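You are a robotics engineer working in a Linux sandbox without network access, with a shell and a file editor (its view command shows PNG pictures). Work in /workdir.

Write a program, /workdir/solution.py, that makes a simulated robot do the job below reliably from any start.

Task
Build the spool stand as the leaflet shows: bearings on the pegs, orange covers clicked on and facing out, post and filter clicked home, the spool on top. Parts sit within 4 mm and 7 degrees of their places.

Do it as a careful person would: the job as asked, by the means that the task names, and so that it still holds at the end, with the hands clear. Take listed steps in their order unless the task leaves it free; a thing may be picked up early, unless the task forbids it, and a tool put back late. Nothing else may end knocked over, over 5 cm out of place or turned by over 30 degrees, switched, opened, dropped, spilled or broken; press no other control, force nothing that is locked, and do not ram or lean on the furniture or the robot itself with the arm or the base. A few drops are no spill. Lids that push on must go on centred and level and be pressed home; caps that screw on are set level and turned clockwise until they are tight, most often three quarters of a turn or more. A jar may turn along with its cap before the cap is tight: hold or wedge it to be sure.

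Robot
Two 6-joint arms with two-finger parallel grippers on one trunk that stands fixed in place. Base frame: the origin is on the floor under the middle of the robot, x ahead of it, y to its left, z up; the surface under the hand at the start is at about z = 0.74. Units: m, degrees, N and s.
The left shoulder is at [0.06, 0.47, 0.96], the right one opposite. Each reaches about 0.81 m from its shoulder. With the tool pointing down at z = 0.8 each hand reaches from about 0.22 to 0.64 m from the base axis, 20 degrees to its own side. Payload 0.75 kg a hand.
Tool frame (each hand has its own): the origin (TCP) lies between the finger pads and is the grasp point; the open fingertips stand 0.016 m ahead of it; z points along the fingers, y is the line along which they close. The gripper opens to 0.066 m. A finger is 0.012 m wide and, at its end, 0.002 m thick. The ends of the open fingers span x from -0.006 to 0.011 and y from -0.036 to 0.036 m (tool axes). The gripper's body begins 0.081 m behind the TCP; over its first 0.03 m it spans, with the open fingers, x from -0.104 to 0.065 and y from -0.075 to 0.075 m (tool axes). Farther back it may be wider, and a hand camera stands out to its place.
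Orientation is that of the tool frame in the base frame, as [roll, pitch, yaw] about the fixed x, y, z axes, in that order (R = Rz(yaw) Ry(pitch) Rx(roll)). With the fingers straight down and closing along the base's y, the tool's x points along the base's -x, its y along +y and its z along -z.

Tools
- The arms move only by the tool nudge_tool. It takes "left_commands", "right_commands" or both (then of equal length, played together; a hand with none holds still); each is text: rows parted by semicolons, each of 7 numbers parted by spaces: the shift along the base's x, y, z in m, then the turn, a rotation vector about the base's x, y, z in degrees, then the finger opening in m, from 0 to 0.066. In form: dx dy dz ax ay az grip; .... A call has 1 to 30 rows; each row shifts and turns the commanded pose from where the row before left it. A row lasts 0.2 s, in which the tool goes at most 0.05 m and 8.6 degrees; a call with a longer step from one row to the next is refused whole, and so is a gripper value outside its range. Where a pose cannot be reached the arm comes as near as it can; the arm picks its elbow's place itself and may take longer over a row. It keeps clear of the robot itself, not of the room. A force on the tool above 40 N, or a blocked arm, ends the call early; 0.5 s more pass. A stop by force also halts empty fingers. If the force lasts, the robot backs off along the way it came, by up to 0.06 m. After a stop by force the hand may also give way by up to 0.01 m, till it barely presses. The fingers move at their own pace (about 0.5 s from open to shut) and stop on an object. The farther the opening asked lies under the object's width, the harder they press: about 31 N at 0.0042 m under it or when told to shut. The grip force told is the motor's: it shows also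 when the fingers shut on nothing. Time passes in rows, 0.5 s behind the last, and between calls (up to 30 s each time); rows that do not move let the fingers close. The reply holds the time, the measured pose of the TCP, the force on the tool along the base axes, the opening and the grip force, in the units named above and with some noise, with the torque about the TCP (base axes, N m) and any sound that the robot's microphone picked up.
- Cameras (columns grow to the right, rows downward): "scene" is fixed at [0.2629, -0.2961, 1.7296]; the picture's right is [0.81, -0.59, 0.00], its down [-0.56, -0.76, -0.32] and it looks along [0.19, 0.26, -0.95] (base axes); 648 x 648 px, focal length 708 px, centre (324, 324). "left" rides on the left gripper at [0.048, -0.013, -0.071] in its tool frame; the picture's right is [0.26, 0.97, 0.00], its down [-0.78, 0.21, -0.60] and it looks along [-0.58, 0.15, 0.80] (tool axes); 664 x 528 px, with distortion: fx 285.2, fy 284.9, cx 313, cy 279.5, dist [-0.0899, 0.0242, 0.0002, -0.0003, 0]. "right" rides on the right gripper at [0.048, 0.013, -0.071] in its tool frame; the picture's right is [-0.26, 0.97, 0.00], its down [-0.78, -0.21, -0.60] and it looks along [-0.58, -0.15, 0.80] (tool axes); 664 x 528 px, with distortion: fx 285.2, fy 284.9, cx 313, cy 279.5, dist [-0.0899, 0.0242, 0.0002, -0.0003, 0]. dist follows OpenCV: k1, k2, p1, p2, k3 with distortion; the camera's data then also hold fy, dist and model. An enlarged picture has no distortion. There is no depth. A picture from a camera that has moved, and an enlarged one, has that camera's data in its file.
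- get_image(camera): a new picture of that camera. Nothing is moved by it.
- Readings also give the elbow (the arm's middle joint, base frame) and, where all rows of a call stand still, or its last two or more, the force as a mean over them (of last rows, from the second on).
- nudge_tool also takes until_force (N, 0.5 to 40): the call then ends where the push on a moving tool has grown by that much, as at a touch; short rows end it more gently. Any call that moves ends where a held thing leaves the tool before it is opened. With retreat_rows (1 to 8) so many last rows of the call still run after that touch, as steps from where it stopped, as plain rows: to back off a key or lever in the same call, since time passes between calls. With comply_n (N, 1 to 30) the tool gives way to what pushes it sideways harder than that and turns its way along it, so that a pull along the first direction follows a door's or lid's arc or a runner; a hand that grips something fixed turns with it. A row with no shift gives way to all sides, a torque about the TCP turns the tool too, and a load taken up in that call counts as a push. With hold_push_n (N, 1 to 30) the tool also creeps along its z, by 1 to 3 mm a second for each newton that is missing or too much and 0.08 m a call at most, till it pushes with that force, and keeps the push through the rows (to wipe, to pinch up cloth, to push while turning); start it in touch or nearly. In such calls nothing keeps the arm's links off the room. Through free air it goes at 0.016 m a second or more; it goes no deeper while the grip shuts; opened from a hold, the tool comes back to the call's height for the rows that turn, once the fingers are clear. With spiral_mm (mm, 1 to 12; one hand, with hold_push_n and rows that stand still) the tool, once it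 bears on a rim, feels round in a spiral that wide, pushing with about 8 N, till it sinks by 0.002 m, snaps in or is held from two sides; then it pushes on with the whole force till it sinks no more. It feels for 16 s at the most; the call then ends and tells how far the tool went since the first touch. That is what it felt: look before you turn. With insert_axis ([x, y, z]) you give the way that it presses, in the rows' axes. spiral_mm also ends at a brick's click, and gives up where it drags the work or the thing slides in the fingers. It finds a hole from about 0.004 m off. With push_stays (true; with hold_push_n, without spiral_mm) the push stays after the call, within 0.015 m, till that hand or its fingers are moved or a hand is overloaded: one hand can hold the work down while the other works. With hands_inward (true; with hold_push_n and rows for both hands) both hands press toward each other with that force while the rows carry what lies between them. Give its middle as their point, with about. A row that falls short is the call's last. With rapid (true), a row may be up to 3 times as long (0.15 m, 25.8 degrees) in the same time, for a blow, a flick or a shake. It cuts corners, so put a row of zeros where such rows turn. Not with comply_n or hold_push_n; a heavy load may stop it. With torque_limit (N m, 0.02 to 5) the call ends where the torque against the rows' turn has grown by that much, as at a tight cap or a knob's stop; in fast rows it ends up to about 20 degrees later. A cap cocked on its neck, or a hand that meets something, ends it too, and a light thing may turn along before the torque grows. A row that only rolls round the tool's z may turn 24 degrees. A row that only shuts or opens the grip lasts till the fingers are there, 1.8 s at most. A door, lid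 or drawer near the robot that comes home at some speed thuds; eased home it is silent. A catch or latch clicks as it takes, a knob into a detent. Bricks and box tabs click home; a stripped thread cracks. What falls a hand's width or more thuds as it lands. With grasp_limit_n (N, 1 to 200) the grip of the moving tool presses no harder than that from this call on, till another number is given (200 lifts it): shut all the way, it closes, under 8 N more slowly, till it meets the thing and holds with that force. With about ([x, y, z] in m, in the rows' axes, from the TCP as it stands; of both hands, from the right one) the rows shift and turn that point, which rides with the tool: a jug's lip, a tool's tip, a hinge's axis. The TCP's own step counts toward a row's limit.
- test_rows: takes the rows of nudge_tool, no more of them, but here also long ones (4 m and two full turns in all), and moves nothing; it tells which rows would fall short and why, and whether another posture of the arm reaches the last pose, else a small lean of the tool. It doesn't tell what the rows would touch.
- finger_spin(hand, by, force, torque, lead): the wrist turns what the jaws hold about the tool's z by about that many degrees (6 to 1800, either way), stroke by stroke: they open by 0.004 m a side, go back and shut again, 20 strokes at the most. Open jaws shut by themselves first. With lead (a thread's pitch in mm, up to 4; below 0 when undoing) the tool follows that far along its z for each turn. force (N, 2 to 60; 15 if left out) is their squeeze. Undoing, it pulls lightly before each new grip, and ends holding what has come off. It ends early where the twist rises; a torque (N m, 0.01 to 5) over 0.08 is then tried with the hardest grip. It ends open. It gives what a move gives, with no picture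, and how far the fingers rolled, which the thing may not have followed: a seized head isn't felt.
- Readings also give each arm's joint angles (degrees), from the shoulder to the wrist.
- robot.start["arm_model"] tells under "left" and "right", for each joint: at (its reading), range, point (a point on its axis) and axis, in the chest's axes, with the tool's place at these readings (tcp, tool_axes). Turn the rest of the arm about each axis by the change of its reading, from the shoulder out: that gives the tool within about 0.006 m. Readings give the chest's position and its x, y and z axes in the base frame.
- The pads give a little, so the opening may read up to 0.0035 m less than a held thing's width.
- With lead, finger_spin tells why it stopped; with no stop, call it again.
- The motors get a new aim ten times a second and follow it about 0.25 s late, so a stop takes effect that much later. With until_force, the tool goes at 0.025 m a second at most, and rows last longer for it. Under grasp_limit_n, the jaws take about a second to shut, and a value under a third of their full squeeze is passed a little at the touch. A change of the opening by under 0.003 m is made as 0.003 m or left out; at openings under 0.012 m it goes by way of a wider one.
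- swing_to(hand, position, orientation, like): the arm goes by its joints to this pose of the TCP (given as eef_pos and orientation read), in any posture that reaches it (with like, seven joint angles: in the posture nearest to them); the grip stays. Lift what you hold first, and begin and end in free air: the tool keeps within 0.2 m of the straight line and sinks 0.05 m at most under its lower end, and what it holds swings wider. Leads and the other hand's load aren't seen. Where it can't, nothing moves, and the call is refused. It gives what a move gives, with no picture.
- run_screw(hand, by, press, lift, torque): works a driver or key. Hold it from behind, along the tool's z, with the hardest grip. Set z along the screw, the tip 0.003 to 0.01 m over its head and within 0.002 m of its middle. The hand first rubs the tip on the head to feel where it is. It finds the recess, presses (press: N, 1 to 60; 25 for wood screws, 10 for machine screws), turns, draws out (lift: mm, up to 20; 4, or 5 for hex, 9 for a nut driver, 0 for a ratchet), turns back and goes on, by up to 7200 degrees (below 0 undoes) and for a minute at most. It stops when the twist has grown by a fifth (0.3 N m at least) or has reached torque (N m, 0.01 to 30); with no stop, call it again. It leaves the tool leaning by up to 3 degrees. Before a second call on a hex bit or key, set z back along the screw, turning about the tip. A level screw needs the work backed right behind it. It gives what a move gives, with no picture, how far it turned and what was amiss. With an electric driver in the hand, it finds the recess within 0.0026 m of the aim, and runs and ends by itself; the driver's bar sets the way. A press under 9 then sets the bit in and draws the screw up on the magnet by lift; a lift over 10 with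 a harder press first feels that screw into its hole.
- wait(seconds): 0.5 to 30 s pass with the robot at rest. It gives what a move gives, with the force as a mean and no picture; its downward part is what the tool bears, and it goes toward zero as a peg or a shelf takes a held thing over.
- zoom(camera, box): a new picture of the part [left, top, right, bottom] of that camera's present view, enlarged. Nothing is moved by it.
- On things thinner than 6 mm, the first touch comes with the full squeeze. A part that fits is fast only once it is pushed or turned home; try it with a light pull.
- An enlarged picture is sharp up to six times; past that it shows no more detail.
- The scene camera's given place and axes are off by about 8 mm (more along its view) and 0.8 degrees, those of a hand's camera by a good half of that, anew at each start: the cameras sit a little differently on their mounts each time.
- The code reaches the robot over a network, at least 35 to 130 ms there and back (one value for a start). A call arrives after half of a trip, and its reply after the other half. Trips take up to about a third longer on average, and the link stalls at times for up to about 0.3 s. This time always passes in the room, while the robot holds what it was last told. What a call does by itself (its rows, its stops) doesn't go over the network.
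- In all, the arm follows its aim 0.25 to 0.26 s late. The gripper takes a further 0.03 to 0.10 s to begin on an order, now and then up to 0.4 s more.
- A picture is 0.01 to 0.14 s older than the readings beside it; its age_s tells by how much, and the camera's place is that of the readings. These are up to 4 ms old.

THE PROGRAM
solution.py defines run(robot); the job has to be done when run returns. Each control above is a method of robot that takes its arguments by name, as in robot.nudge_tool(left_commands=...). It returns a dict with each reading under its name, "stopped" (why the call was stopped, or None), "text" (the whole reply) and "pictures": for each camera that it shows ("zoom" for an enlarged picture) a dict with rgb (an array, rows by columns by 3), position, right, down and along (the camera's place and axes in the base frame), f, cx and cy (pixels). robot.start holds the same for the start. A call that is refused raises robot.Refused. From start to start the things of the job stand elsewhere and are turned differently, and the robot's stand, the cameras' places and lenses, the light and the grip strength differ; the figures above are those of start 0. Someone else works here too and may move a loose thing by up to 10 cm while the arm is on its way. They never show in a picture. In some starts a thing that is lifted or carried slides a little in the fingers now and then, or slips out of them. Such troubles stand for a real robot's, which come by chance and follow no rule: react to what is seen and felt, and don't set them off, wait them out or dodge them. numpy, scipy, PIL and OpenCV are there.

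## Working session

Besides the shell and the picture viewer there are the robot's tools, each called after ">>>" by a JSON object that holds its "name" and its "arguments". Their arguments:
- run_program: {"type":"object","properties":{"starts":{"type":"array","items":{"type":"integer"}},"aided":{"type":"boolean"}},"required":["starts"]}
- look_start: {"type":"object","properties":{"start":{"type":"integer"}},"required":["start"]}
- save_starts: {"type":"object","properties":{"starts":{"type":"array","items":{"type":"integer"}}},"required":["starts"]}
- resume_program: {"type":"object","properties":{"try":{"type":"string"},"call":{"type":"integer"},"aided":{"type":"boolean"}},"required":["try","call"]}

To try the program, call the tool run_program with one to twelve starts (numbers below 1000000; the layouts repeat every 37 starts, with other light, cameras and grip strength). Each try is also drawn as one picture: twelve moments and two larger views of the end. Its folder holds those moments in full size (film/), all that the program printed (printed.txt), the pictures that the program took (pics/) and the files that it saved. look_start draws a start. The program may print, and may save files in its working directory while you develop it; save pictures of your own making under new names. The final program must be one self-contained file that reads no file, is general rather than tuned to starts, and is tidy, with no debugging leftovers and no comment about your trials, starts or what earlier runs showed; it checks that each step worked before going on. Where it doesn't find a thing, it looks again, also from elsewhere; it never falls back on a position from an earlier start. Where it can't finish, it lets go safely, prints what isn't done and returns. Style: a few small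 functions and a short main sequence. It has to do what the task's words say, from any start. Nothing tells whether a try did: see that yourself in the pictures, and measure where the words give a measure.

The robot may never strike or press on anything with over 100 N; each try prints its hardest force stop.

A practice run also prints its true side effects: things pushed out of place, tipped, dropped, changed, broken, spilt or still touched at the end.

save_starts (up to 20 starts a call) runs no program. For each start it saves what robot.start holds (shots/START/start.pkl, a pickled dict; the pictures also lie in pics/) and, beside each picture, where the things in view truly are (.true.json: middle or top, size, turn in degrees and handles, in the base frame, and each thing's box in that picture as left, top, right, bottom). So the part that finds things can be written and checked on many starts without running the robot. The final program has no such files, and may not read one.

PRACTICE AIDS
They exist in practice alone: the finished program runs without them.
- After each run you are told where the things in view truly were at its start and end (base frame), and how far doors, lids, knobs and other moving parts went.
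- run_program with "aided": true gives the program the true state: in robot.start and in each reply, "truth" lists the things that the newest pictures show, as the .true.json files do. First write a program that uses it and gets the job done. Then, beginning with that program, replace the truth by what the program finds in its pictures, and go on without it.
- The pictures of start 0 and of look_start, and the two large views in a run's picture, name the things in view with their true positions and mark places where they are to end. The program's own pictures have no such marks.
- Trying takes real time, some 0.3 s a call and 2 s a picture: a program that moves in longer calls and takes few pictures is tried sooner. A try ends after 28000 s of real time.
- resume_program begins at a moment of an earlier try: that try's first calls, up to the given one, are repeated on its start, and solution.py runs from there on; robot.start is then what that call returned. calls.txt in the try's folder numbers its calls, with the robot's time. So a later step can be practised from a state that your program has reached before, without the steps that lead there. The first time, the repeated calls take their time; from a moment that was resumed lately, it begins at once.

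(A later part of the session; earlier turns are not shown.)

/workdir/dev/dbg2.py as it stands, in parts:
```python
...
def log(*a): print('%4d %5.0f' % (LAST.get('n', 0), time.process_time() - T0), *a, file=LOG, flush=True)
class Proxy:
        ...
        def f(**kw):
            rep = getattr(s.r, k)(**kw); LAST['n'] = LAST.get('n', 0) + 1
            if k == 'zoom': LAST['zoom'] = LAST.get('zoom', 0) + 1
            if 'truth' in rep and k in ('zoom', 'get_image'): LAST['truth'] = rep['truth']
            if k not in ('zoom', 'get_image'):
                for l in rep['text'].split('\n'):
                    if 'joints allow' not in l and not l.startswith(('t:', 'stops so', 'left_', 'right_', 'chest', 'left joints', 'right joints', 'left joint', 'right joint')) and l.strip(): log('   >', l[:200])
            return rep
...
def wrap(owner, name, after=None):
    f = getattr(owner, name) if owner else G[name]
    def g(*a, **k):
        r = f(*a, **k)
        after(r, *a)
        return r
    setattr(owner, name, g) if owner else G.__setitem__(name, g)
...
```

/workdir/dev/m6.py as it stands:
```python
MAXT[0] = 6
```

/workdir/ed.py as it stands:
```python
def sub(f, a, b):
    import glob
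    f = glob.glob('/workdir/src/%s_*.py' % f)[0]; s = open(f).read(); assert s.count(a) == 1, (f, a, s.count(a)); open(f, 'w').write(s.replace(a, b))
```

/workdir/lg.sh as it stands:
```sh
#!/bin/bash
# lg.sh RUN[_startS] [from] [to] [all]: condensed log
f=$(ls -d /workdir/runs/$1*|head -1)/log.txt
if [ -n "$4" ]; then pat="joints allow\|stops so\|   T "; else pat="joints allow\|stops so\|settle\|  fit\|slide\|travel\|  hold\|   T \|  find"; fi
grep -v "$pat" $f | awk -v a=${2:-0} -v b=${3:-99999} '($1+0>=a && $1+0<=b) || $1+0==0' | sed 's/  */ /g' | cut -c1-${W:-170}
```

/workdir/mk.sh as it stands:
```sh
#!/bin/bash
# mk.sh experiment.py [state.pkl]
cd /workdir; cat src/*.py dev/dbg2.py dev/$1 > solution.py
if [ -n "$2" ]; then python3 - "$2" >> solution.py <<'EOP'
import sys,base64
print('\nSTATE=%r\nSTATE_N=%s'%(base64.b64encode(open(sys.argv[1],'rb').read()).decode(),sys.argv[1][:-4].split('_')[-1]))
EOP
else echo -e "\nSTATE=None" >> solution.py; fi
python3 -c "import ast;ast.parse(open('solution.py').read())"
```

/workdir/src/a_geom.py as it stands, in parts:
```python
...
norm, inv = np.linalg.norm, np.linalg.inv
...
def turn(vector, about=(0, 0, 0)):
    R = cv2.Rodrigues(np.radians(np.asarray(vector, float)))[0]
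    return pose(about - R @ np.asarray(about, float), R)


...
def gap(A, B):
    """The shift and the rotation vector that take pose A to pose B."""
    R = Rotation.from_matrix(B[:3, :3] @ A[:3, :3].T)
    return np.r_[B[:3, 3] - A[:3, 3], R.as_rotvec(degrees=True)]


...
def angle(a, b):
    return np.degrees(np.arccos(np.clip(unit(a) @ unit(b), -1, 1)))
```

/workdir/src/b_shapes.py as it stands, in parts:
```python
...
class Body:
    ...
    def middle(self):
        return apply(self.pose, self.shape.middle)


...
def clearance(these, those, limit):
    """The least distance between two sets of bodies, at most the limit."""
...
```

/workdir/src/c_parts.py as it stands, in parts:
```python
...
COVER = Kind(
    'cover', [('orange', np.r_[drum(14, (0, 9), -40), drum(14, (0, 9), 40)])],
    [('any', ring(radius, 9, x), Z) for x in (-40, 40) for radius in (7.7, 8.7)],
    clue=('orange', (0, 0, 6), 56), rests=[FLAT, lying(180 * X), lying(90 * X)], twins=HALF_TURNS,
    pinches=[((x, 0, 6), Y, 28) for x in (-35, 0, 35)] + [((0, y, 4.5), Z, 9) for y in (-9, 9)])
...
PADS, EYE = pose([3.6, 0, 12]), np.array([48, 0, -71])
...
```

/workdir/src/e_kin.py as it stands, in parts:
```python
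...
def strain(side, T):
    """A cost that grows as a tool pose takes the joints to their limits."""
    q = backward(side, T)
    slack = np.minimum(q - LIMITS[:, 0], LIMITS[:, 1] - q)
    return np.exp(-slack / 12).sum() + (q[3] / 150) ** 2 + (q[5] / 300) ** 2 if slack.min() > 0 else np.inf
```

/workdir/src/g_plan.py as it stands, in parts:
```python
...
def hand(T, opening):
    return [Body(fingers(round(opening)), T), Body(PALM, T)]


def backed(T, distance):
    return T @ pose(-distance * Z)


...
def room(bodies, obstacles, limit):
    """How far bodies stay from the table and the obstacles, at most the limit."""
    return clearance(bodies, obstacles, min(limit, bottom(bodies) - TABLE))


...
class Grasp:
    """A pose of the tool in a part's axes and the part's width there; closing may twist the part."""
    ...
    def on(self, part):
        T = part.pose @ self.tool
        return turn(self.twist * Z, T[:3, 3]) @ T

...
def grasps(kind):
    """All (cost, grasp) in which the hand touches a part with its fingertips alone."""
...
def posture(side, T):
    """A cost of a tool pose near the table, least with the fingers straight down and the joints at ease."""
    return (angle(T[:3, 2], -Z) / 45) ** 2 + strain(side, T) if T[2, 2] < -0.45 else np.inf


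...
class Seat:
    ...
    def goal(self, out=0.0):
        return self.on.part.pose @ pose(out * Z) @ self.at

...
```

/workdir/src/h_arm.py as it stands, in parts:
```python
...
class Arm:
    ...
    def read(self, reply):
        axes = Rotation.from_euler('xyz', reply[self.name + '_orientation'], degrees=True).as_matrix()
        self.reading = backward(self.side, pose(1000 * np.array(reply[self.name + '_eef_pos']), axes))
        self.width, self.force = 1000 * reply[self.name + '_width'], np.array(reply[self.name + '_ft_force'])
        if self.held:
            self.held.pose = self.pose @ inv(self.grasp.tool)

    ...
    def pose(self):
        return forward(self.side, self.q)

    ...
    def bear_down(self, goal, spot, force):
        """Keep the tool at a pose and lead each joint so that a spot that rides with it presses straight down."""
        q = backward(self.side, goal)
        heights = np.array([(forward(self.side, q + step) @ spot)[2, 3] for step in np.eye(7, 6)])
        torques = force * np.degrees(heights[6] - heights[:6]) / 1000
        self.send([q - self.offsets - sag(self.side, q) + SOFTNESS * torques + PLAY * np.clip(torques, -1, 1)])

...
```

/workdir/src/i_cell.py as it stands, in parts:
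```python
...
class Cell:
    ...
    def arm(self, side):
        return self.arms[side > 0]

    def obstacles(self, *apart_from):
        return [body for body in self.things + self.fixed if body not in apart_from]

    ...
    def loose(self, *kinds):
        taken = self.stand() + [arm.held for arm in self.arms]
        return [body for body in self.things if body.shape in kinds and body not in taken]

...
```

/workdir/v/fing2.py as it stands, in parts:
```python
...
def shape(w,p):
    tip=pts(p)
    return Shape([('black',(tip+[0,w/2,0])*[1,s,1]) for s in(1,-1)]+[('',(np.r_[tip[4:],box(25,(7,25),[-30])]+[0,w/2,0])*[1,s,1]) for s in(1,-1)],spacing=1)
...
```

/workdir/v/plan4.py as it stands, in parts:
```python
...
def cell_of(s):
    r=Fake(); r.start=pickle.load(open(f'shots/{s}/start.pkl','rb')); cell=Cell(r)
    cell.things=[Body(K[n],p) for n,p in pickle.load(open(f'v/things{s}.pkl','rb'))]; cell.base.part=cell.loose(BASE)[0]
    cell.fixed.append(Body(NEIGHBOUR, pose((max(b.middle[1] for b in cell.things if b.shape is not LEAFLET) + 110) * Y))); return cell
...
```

>>> {"name": "resume_program", "arguments": {"try": "029_start5", "call": 223, "aided": true}}

```text
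start 5: the program ran to its end; ended at 349 s after 6 calls; force stops 0; side effects: ss bearing0 is still touched; picture: runs/034_start5/film.png
truly, at the start (base frame, m): stand base middle [0.446, -0.138, 0.756], turned -82.0 degrees; roller frame middle [0.379, 0.032, 0.75], turned 50.0 degrees; ball bearing middle [0.525, 0.211, 0.755], turned -87.0 degrees; ball bearing middle [0.527, 0.159, 0.755], turned -87.0 degrees; roller frame middle [0.505, 0.332, 0.75], turned -69.0 degrees; ball bearing middle [0.53, 0.107, 0.755], turned -87.0 degrees; ball bearing middle [0.533, 0.055, 0.755], turned -87.0 degrees; small spool middle [0.46, -0.284, 0.817], turned -10.0 degrees; frame cover middle [0.285, -0.007, 0.744], turned 86.0 degrees; frame cover middle [0.304, 0.187, 0.744], turned -23.0 degrees; guide post middle [0.313, -0.287, 0.78], turned -87.0 degrees; dust filter middle [0.373, -0.431, 0.751], turned 101.0 degrees; bearing rack middle [0.529, 0.133, 0.748], turned -87.0 degrees; post holder middle [0.313, -0.287, 0.749], turned -87.0 degrees; spool chock middle [0.46, -0.284, 0.75], turned -100.0 degrees
truly, at the end (base frame, m): stand base middle [0.446, -0.138, 0.756], turned -82.0 degrees; roller frame middle [0.465, -0.115, 0.779], turned -172.0 degrees; ball bearing middle [0.434, -0.175, 0.79], turned -171.0 degrees; ball bearing middle [0.527, 0.159, 0.755], turned -87.0 degrees; roller frame middle [0.471, -0.155, 0.779], turned 9.0 degrees; ball bearing middle [0.53, 0.107, 0.755], turned -87.0 degrees; ball bearing middle [0.533, 0.055, 0.755], turned -87.0 degrees; small spool middle [0.46, -0.284, 0.817], turned -10.0 degrees; frame cover middle [0.285, -0.007, 0.744], turned 86.0 degrees; frame cover middle [0.304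, 0.187, 0.744], turned -23.0 degrees; guide post middle [0.313, -0.287, 0.78], turned -87.0 degrees; dust filter middle [0.373, -0.431, 0.751], turned 101.0 degrees; spool chock middle [0.46, -0.284, 0.75], turned -100.0 degrees; post holder middle [0.313, -0.287, 0.749], turned -87.0 degrees; bearing rack middle [0.529, 0.133, 0.748], turned -87.0 degrees; leaflet middle [0.758, -0.115, 0.873], turned -107.0 degrees
```

```bash
cd /workdir && ./lg.sh 034 0 9999 all
```

```text
 225 1 fit f001 bas 0.80 fra 0.87 fra 0.94 bea 0.89 fin 0.82 fra[ 0.1 -0.2 -0.5 -1.5 -0.2 -0.1]
 225 1 MISS [-0.3 -0.3 12.1 2.1 0.5 0.3] tilt 91 89
 227 1 settle right True miss [ 0.4 0.3 -0.2 1.2 -0.3 0.5] F [-2.2 -1.5 -0.1]
 229 2 fit f002 bas 0.81 fra 0.87 fra 0.93 bea 0.90 fin 0.79
 229 2 MISS [ 0.7 0.5 13.9 -0.4 0.1 0.5] tilt 90 90
```

```bash
cd /workdir && cat > v/ins.py <<'E'
import sys,glob,re,numpy as np
for d in sorted(sum([glob.glob('/workdir/runs/%s*'%r) for r in sys.argv[2:]],[])):
    s=[]
    for l in open(d+'/log.txt'):
        if 'MISS' in l:
            v=np.array(l.split('[')[1].split(']')[0].split(),float); s.append('%.1f(%.1f/%.0f)'%(v[2],np.hypot(*v[:2]),np.hypot(*v[3:5])))
        elif ' grip ' in l and s: s.append('g%.0f'%float(l.split()[5]))
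        elif 'TROUBLE' in l: s.append('T')
        elif 'DONE' in l:
            if l.split()[4]==sys.argv[1]:
                s=' '.join(s); print(d[-7:],l.split()[3],len(re.findall(r'\(',s)),'T' if 'T' in s else '',s[-125:])
            s=[]
E
python3 v/ins.py bearing 029 | cut -c1-150; python3 v/ins.py cover 029; python3 v/ins.py frame 029
```

```text
_start0 2 7  19.6(0.2/1) 16.6(0.8/0) 15.9(0.6/0) 13.1(0.2/1) 12.1(0.3/1) 11.9(0.1/4) g31 12.0(0.1/5) g20 g34 g15 g29 g13 g27
_start0 3 8  18.7(0.1/0) 16.5(0.7/0) 15.2(0.2/0) 14.2(0.6/1) 12.9(1.1/2) 12.1(0.3/4) 12.0(0.4/5) g30 12.2(0.4/7) g20 g34 g13 g27
_start0 5 10  ) 16.7(0.3/0) 16.3(0.3/0) 14.3(0.9/1) 12.7(1.2/2) 12.6(1.4/3) 12.1(1.1/4) 12.2(1.2/5) g30 11.9(0.8/5) g20 g34 g15 g29 g13 g27
_start0 6 10  ) 13.4(1.5/1) 13.1(4.1/7) 14.7(1.8/3) 13.9(0.4/1) 12.7(1.2/1) 12.2(0.7/2) 12.2(0.8/2) g30 12.1(0.7/2) g20 g34 g15 g29 g13 g27
start13 2 8  19.3(2.3/4) 16.6(0.4/0) 13.5(1.7/0) 14.0(0.6/0) 13.2(0.4/0) 12.3(0.6/2) 12.1(0.8/4) g31 12.0(0.8/4) g20 g34 g16 g30 g13 g28
start13 3 8  20.0(3.0/4) 17.8(1.8/1) 14.7(0.3/0) 14.5(1.0/3) 13.7(1.4/6) 12.1(0.3/4) 12.1(0.3/5) g30 12.1(0.3/5) g20 g34 g16 g30 g13 g27
start13 5 7  19.9(2.1/2) 16.6(1.3/0) 14.5(0.7/0) 13.7(0.4/1) 12.2(0.4/3) 12.2(0.4/3) g31 12.2(0.4/3) g20 g33 g14 g28 g13 g27
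start13 6 21  ) 10.4(2.6/9) 13.4(5.4/7) 16.4(0.4/0) 14.0(0.7/0) 12.8(0.6/1) 12.1(0.4/4) 11.8(0.6/6) g30 11.8(0.8/6) g20 g34 g16 g30 g13 g28
_start2 2 9  ) 15.7(1.1/1) 14.8(1.9/1) 13.9(0.5/1) 13.0(1.2/1) 12.6(0.7/2) 12.1(0.4/1) 12.1(0.4/0) g30 12.2(0.4/1) g20 g34 g18 g32 g14 g27
_start2 3 7  18.0(1.1/4) 16.3(1.1/0) 14.6(0.4/0) 12.4(0.5/1) 12.2(0.7/4) 12.0(0.9/4) g31 12.1(0.7/5) g20 g34 g17 g31 g16 g29 g14 g28
_start2 5 10  .3/0) 14.5(0.6/0) 12.6(0.5/2) 13.4(1.8/3) 12.7(0.7/0) 12.3(0.4/1) 12.1(0.2/1) g30 12.1(0.1/1) g20 g34 g17 g31 g16 g30 g14 g28
_start2 6 10  .9/0) 14.0(1.4/0) 12.4(0.8/0) 12.3(0.4/0) 12.4(0.4/2) 12.3(0.4/2) 12.4(0.4/2) g30 12.3(0.4/2) g20 g34 g17 g31 g15 g29 g14 g28
_start5 2 6  17.3(3.3/3) 17.2(0.8/0) 14.4(0.2/1) 12.1(0.4/1) 12.1(0.4/2) g31 12.1(0.4/2) g20 g34 g16 g30 g14 g28 g13 g27
_start5 3 19 T ) 13.8(0.5/1) 12.6(0.9/1) 12.5(1.1/3) 12.9(1.1/1) 12.8(1.1/1) 12.1(0.8/2) 12.1(0.8/2) g31 11.9(1.2/1) g20 g34 g15 g29 g14 g27
_start5 5 8  .8(3.0/1) 17.1(0.8/0) 15.0(0.4/0) 12.9(0.7/0) 12.0(0.4/1) 11.9(0.3/1) g31 12.1(0.4/1) g20 g34 g16 g30 g20 g34 g14 g28 g14 g27
_start9 2 6  21.0(0.5/1) 15.9(0.6/0) 12.8(0.6/1) 11.9(0.3/4) 11.8(0.4/5) g30 11.8(0.5/6) g20 g34 g17 g31 g15 g30 g13 g27
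_start9 3 8  19.1(3.7/3) 17.7(0.7/1) 14.5(0.7/1) 12.7(0.4/1) 12.5(0.9/2) 12.3(0.6/2) 12.2(0.6/3) g31 12.2(0.6/3) g20 g34 g16 g30 g13 g27
_start9 5 7  22.2(4.5/4) 17.5(0.8/0) 14.7(0.6/1) 12.4(0.4/2) 12.2(0.7/4) 11.9(0.4/5) g30 12.0(0.6/5) g20 g34 g17 g31 g13 g27
_start9 6 9  ) 16.5(0.7/0) 13.7(0.3/1) 13.4(0.3/1) 12.3(0.8/2) 12.5(1.4/4) 11.8(1.0/6) 11.9(0.6/4) g30 11.9(0.6/4) g20 g34 g16 g30 g14 g27
_start0 4 13  /1) 5.2(0.8/1) 4.6(0.6/1) 4.1(1.2/4) 3.3(0.4/2) 3.5(0.2/2) 3.0(0.2/1) 2.7(0.3/1) 2.5(0.0/1) 2.5(0.1/1) g22 2.2(0.2/0) g23 g37
_start0 7 8  12.4(1.4/0) 8.5(1.0/1) 7.1(2.1/1) 6.1(0.8/1) 3.8(0.5/2) 1.4(0.3/0) 1.3(0.5/0) g22 2.6(0.3/0) g23 g37
start13 4 15  /1) 3.9(0.8/2) 4.5(2.0/1) 4.9(0.6/1) 3.3(0.6/0) 3.3(0.4/0) 3.3(0.4/0) 3.1(0.5/2) 1.4(0.3/0) 1.4(0.2/0) g22 1.9(0.4/1) g23 g37
start13 7 9  10.4(1.8/1) 8.2(0.8/0) 7.1(0.9/1) 6.9(0.8/1) 4.4(0.7/1) 3.6(1.1/3) 2.0(0.4/1) 1.7(0.4/0) g22 1.9(0.0/0) g23 g37
_start2 4 8  12.3(0.6/1) 8.5(0.8/0) 6.6(0.4/0) 4.8(0.6/1) 3.6(0.5/0) 2.6(0.1/1) 2.4(0.1/1) g22 3.1(0.4/1) g24 g38
_start2 7 7  10.7(0.4/0) 8.3(0.5/0) 4.7(0.2/0) 3.3(0.6/0) 1.5(0.2/0) 1.1(0.2/1) g22 1.3(0.2/1) g24 g38
_start5 4 7  10.5(1.7/1) 8.1(1.6/0) 5.2(1.0/1) 3.4(0.5/3) 1.7(0.3/1) 1.6(0.2/1) g22 1.5(0.2/1) g23 g37
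_start9 4 7  11.4(1.7/2) 7.8(0.5/0) 6.0(0.3/1) 3.5(0.2/1) 2.4(0.4/2) 2.2(0.4/1) g22 2.1(0.2/0) g23 g37
_start9 7 10  11.9(2.7/0) 8.7(0.9/0) 8.3(2.1/1) 7.1(1.0/0) 5.9(0.7/0) 4.8(0.7/1) 3.9(1.3/2) 1.5(0.2/1) 1.4(0.4/1) g22 1.7(0.1/1) g23 g37
_start0 0 8  25.8(2.1/0) 21.6(0.2/0) 19.9(0.2/0) 18.4(0.3/0) 16.1(0.6/0) 13.8(0.5/1) 12.4(0.3/0) g23 0.1(0.4/1)
_start0 1 8  26.0(4.0/0) 21.0(0.9/0) 17.4(0.1/1) 16.4(0.6/1) 16.4(1.4/0) 14.5(1.0/1) 12.7(0.8/1) g23 0.2(0.3/1)
start13 0 7  25.0(1.1/0) 20.0(0.3/0) 17.3(0.8/0) 15.9(1.3/0) 11.5(0.4/0) 9.4(0.4/1) g23 0.1(0.4/1)
start13 1 16 T  14.6(1.0/0) g23 11.9(4.3/2) T g23 g23 g66 g66 g14 26.5(1.2/1) 19.5(0.5/0) 17.3(0.3/0) 14.4(0.3/0) 12.0(0.6/0) g23 0.0(0.3/1)
_start2 0 7  28.0(3.4/0) 22.4(0.6/0) 20.9(0.7/1) 17.3(0.3/0) 14.4(0.7/0) 11.8(0.4/1) g23 0.2(0.5/0)
_start2 1 7 T T g0 g12 g66 g66 g26 g6 g40 g14 g19 25.0(2.0/3) 20.9(0.5/0) 19.5(0.2/0) 16.3(0.4/0) 12.9(0.3/1) 9.7(0.8/1) g23 -0.0(0.4/0)
_start5 0 7  27.3(2.4/3) 20.3(0.7/0) 18.2(0.4/0) 15.7(0.5/0) 14.2(0.7/0) 14.1(0.6/0) g23 -0.1(0.1/0)
_start5 1 8  25.0(1.1/0) 21.5(0.6/0) 19.7(1.0/0) 17.0(0.4/1) 15.3(0.7/1) 14.1(0.9/1) 11.1(1.0/1) g23 0.2(0.7/0)
_start9 0 7  25.0(1.2/3) 21.5(0.4/0) 19.2(0.3/2) 15.4(0.4/1) 11.8(0.9/1) 9.2(0.6/1) g23 -0.1(0.9/0)
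_start9 1 8 T 26 g14 g40 g49 g27 g14 g62 22.8(0.5/1) 21.8(0.6/1) 19.5(0.3/1) 18.4(1.4/1) 15.5(0.2/1) 14.0(0.6/1) 12.4(0.4/1) g23 0.2(0.6/0)
```

```bash
cd /workdir && cat > /tmp/e.py <<'E'
from ed import sub
sub('j', """        home = seat.goal() @ arm.grasp.tool
        for force in range(4, 40, 4):
            if arm.cell.snaps:
                return
            arm.bear_down(home, inv(arm.grasp.tool), force if norm(arm.force) < 33 else 0)
""", """        for force in range(4, 40, 4):
            arm.bear_down(seat.goal() @ arm.grasp.tool, inv(arm.grasp.tool), force)
            if arm.cell.snaps:
                return
            if norm(arm.force) > 33:
                break
""")
sub('j', "        if inside == 2:\n", "        if inside > 1 and out < depths[-2] + 0.15:\n")
sub('j', "Push the held part down, harder", "Push the held part straight down, harder")
E
python3 /tmp/e.py; cat >> dev/dbg2.py <<'E'
wrap(Arm, 'bear_down', lambda r, s, goal, spot, force: log(' bear', force, 'miss', gap(goal, s.pose), 'F', s.force))
E
cat > ov.sh <<'E'
#!/bin/bash
for d in /workdir/runs/$1_*; do echo "== ${d##*/} $(tail -n1 $d/printed.txt | cut -c1-80)"; grep -h "DONE\|TROUBLE\|dev stop\|Error\|SET DOWN\|thud" $d/log.txt | sed 's/  */ /g' | cut -c1-${W:-130} | awk '/DONE/{printf "%s:%s ",$4,$1;d=1;next}{if(d)print ""; d=0; print}'; echo; done
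E
chmod +x ov.sh; export OMP_NUM_THREADS=1 OPENBLAS_NUM_THREADS=1; cat v/plan4.py | head -30; ./mk.sh m6.py
```

```text
exec(open('/workdir/v/off.py').read())
import multiprocessing as mp
K={k.name:k for k in list(globals().values()) if isinstance(k,Kind)}
def cell_of(s):
    r=Fake(); r.start=pickle.load(open(f'shots/{s}/start.pkl','rb')); cell=Cell(r)
    cell.things=[Body(K[n],p) for n,p in pickle.load(open(f'v/things{s}.pkl','rb'))]; cell.base.part=cell.loose(BASE)[0]
    cell.fixed.append(Body(NEIGHBOUR, pose((max(b.middle[1] for b in cell.things if b.shape is not LEAFLET) + 110) * Y))); return cell
ONLY=[int(a) for a in os.environ.get('ONLY','').split()] or range(11)
def one(s):
    cell=cell_of(s); o=[]
    for i,seat in enumerate(cell.seats):
        if not cell.loose(seat.kind): o.append(seat.kind.name[:3]+' missing'); cell.things.append(Body(seat.kind,seat.goal())); seat.part=cell.things[-1]; continue
        t0=time.time(); part=cell.loose(seat.kind)[0]
        if i in ONLY:
            holds = {part: {side: picks(side, part, cell.obstacles(part)) for side in (1, -1)} for part in cell.loose(seat.kind)}
            costs = sorted([(own[0][0], part) for part in holds for own in holds[part].values() if own],key=lambda o:o[0])
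            if not costs: o.append(seat.kind.name[:3]+' NOPICK')
            else:
                part=costs[0][1]; c,r=route(holds[part],seat,cell.obstacles(part)); w=''
                while r:
                    w+='RL'[r[0]<0]+('t' if r[1].twist else '')
                    if r[2] is None or len(w)>5: break
                    r=route({-r[0]:[(0,r[2])]},seat,cell.obstacles(part))[1]
                o.append('%s %s %.1f%s'%(seat.kind.name[:3],w,c,' (%.0fs)'%(time.time()-t0) if time.time()-t0>8 else ''))
        seat.part=part; part.pose=seat.goal()
    print(s,' | '.join(o),flush=True)
if __name__=='__main__' and 'NOMAIN' not in globals():
  with mp.Pool(2) as p: p.map(one,list(map(int,sys.argv[1:])) or STARTS,1)
```

```bash
cd /workdir && export OMP_NUM_THREADS=1 OPENBLAS_NUM_THREADS=1; time ONLY="0 1 4 7" python3 v/plan4.py 2>&1 | tail -14
```

```text
1 fra LR 7.2 | fra LR 6.3 | cov LR 5.7 | cov LR 7.7
0 fra LR 6.0 | fra LR 7.1 | cov LR 5.7 | cov LR 7.1
3 fra LR 6.0 | fra RLR 9.0 | cov LR 5.5 | cov NOPICK
2 fra LR 5.6 | fra LR 10.1 | cov LR 5.6 | cov RLR 8.1
5 fra LR 5.8 | fra LR 6.1 | cov LR 6.5 | cov LR 5.8
4 fra LR 5.5 | fra LR 7.7 | cov LR 6.7 | cov RLR 9.5
9 fra LR 6.1 | fra LtR 14.4 | cov LR 5.6 | cov LR 6.2
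11 fra LR 5.5 | fra LR 6.8 | cov LR 5.3 | cov LR 5.6
7 fra LR 5.6 | fra LR 6.7 | cov LR 6.2 | cov RLR 8.1 (8s) | fil missing
13 fra LR 5.9 | fra RL 8.4 | cov LR 5.9 | cov LR 5.8
16 fra RLR 8.0 | fra LR 6.9 | cov RLR 8.0 (9s) | cov LR 5.8
19 fra LR 6.0 | fra LR 6.2 | cov LR 5.5 | cov RLR 8.5 (8s)
real	1m23.948s
user	2m33.599s
sys	0m0.110s
```

```bash
cd /workdir && export OMP_NUM_THREADS=1 OPENBLAS_NUM_THREADS=1; cat > v/t9.py <<'E'
NOMAIN=1
exec(open('/workdir/v/plan4.py').read())
cell=cell_of(3)
for b in cell.things: print(b.shape.name,b.middle.round(),b.pose[:2,0].round(2))
part=max(cell.loose(COVER),key=lambda b:b.middle[0])
for side in (1,-1):
    rows=[]
    for cost,plain in grasps(COVER):
        if abs((part.pose@plain.tool)[2,1])<.3:
            for tw in range(-75,76,15):
                g=Grasp(plain.tool,plain.width,tw); T=g.on(part); p=posture(side,T)
                if p<np.inf: rows.append((abs(tw),round(p,1),tw,round(angle(T[:3,2],-Z)),T[:3,3].round(),round(room(hand(T,66),cell.obstacles(part),9),1),round(clearance(hand(T,66),[part],9),1),round(strain(side,backed(T,50)),1)))
    for r in sorted(rows,key=lambda r:r[:2])[:14]: print(side,r)
E
python3 v/t9.py
```

```text
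base [ 437. -301.  759.] [ 0. -1.]
chock [ 494. -529.  750.] [0.9 0.4]
spool [ 494. -529.  817.] [-0.9 -0.4]
rack [ 488. -110.  746.] [ 0.4 -0.9]
frame [ 629. -310.  750.] [-0.3 -1. ]
frame [504.  81. 750.] [-0.2 -1. ]
cover [642. -62. 744.] [-0.1  1. ]
cover [386. 155. 744.] [0.3 0.9]
filter [ 311. -528.  751.] [-0.  0.]
bearing [ 516. -184.  756.] [-0.6  0.8]
bearing [478. -85. 756.] [-0.8  0.5]
bearing [ 498. -136.  756.] [ 0.1 -1. ]
bearing [459. -36. 756.] [-0.6 -0.8]
holder [ 373. -456.  749.] [0.2 1. ]
post [ 373. -456.  780.] [0.2 1. ]
leaflet [ 834. -231.  873.] [ 0.1 -1. ]
1 (45, np.float64(2.3), -45, 45, array([ 645., -105.,  759.]), np.float64(1.4), np.float64(0.6), np.float64(0.9))
1 (45, np.float64(2.3), -45, 45, array([ 645., -103.,  757.]), np.float64(-0.0), np.float64(0.6), np.float64(0.9))
1 (45, np.float64(2.3), -45, 45, array([ 645., -101.,  755.]), np.float64(-2.2), np.float64(0.6), np.float64(0.9))
1 (45, np.float64(2.5), -45, 45, array([ 645., -110.,  754.]), np.float64(-7.5), np.float64(-1.3), np.float64(1.0))
1 (45, np.float64(2.5), -45, 45, array([ 645., -108.,  752.]), np.float64(-8.9), np.float64(-2.1), np.float64(1.1))
1 (45, np.float64(2.5), -45, 45, array([ 645., -106.,  750.]), np.float64(-11.0), np.float64(-3.0), np.float64(1.1))
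1 (45, np.float64(3.6), -45, 60, array([ 645., -112.,  750.]), np.float64(-47.8), np.float64(-1.7), np.float64(1.4))
1 (45, np.float64(3.6), -45, 60, array([ 645., -110.,  749.]), np.float64(-48.8), np.float64(-1.7), np.float64(1.4))
1 (45, np.float64(3.7), -45, 60, array([ 645., -108.,  756.]), np.float64(-11.8), np.float64(-0.4), np.float64(1.6))
1 (45, np.float64(3.7), -45, 60, array([ 645., -107.,  748.]), np.float64(-50.3), np.float64(-2.9), np.float64(1.4))
1 (45, np.float64(3.8), -45, 60, array([ 645., -106.,  755.]), np.float64(-12.8), np.float64(-0.4), np.float64(1.7))
1 (45, np.float64(3.8), -45, 60, array([ 645., -104.,  754.]), np.float64(-14.3), np.float64(-1.0), np.float64(1.7))
1 (45, np.float64(3.9), -45, 60, array([643., -77., 750.]), np.float64(-47.8), np.float64(-1.7), np.float64(1.6))
1 (45, np.float64(4.0), -45, 60, array([643., -73., 756.]), np.float64(-11.9), np.float64(-0.4), np.float64(1.8))
```

```bash
cd /workdir && export OMP_NUM_THREADS=1 OPENBLAS_NUM_THREADS=1; python3 -c "
from ed import sub
sub('g','return turn(self.twist * Z, T[:3, 3]) @ T','return turn(self.twist * Z, (T @ PADS)[:3, 3]) @ T')"; python3 v/t9.py | tail -n 14 | head -5; ONLY="0 1 4 7" python3 v/plan4.py 3 9 2>&1 | tail -14
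```

```text
1 (30, np.float64(2.5), -30, 45, array([ 639., -109.,  754.]), np.float64(-7.5), np.float64(7.6), np.float64(0.8))
1 (30, np.float64(3.4), -30, 60, array([ 641., -107.,  756.]), np.float64(-11.8), np.float64(8.5), np.float64(1.1))
1 (45, np.float64(2.2), -45, 45, array([ 640., -103.,  759.]), np.float64(1.4), np.float64(3.4), np.float64(0.9))
1 (45, np.float64(2.3), -45, 45, array([ 640., -102.,  757.]), np.float64(-0.0), np.float64(4.0), np.float64(0.9))
1 (45, np.float64(2.3), -45, 45, array([ 640., -100.,  755.]), np.float64(-2.2), np.float64(4.6), np.float64(0.9))
9 fra LR 6.1 | fra LtR 14.3 | cov LR 5.6 | cov LR 6.2
3 fra LR 6.0 | fra RLR 9.0 | cov LR 5.5 | cov RtLR 21.4
```

```bash
cd /workdir && ./mk.sh m6.py
```

```text
(no output)
```

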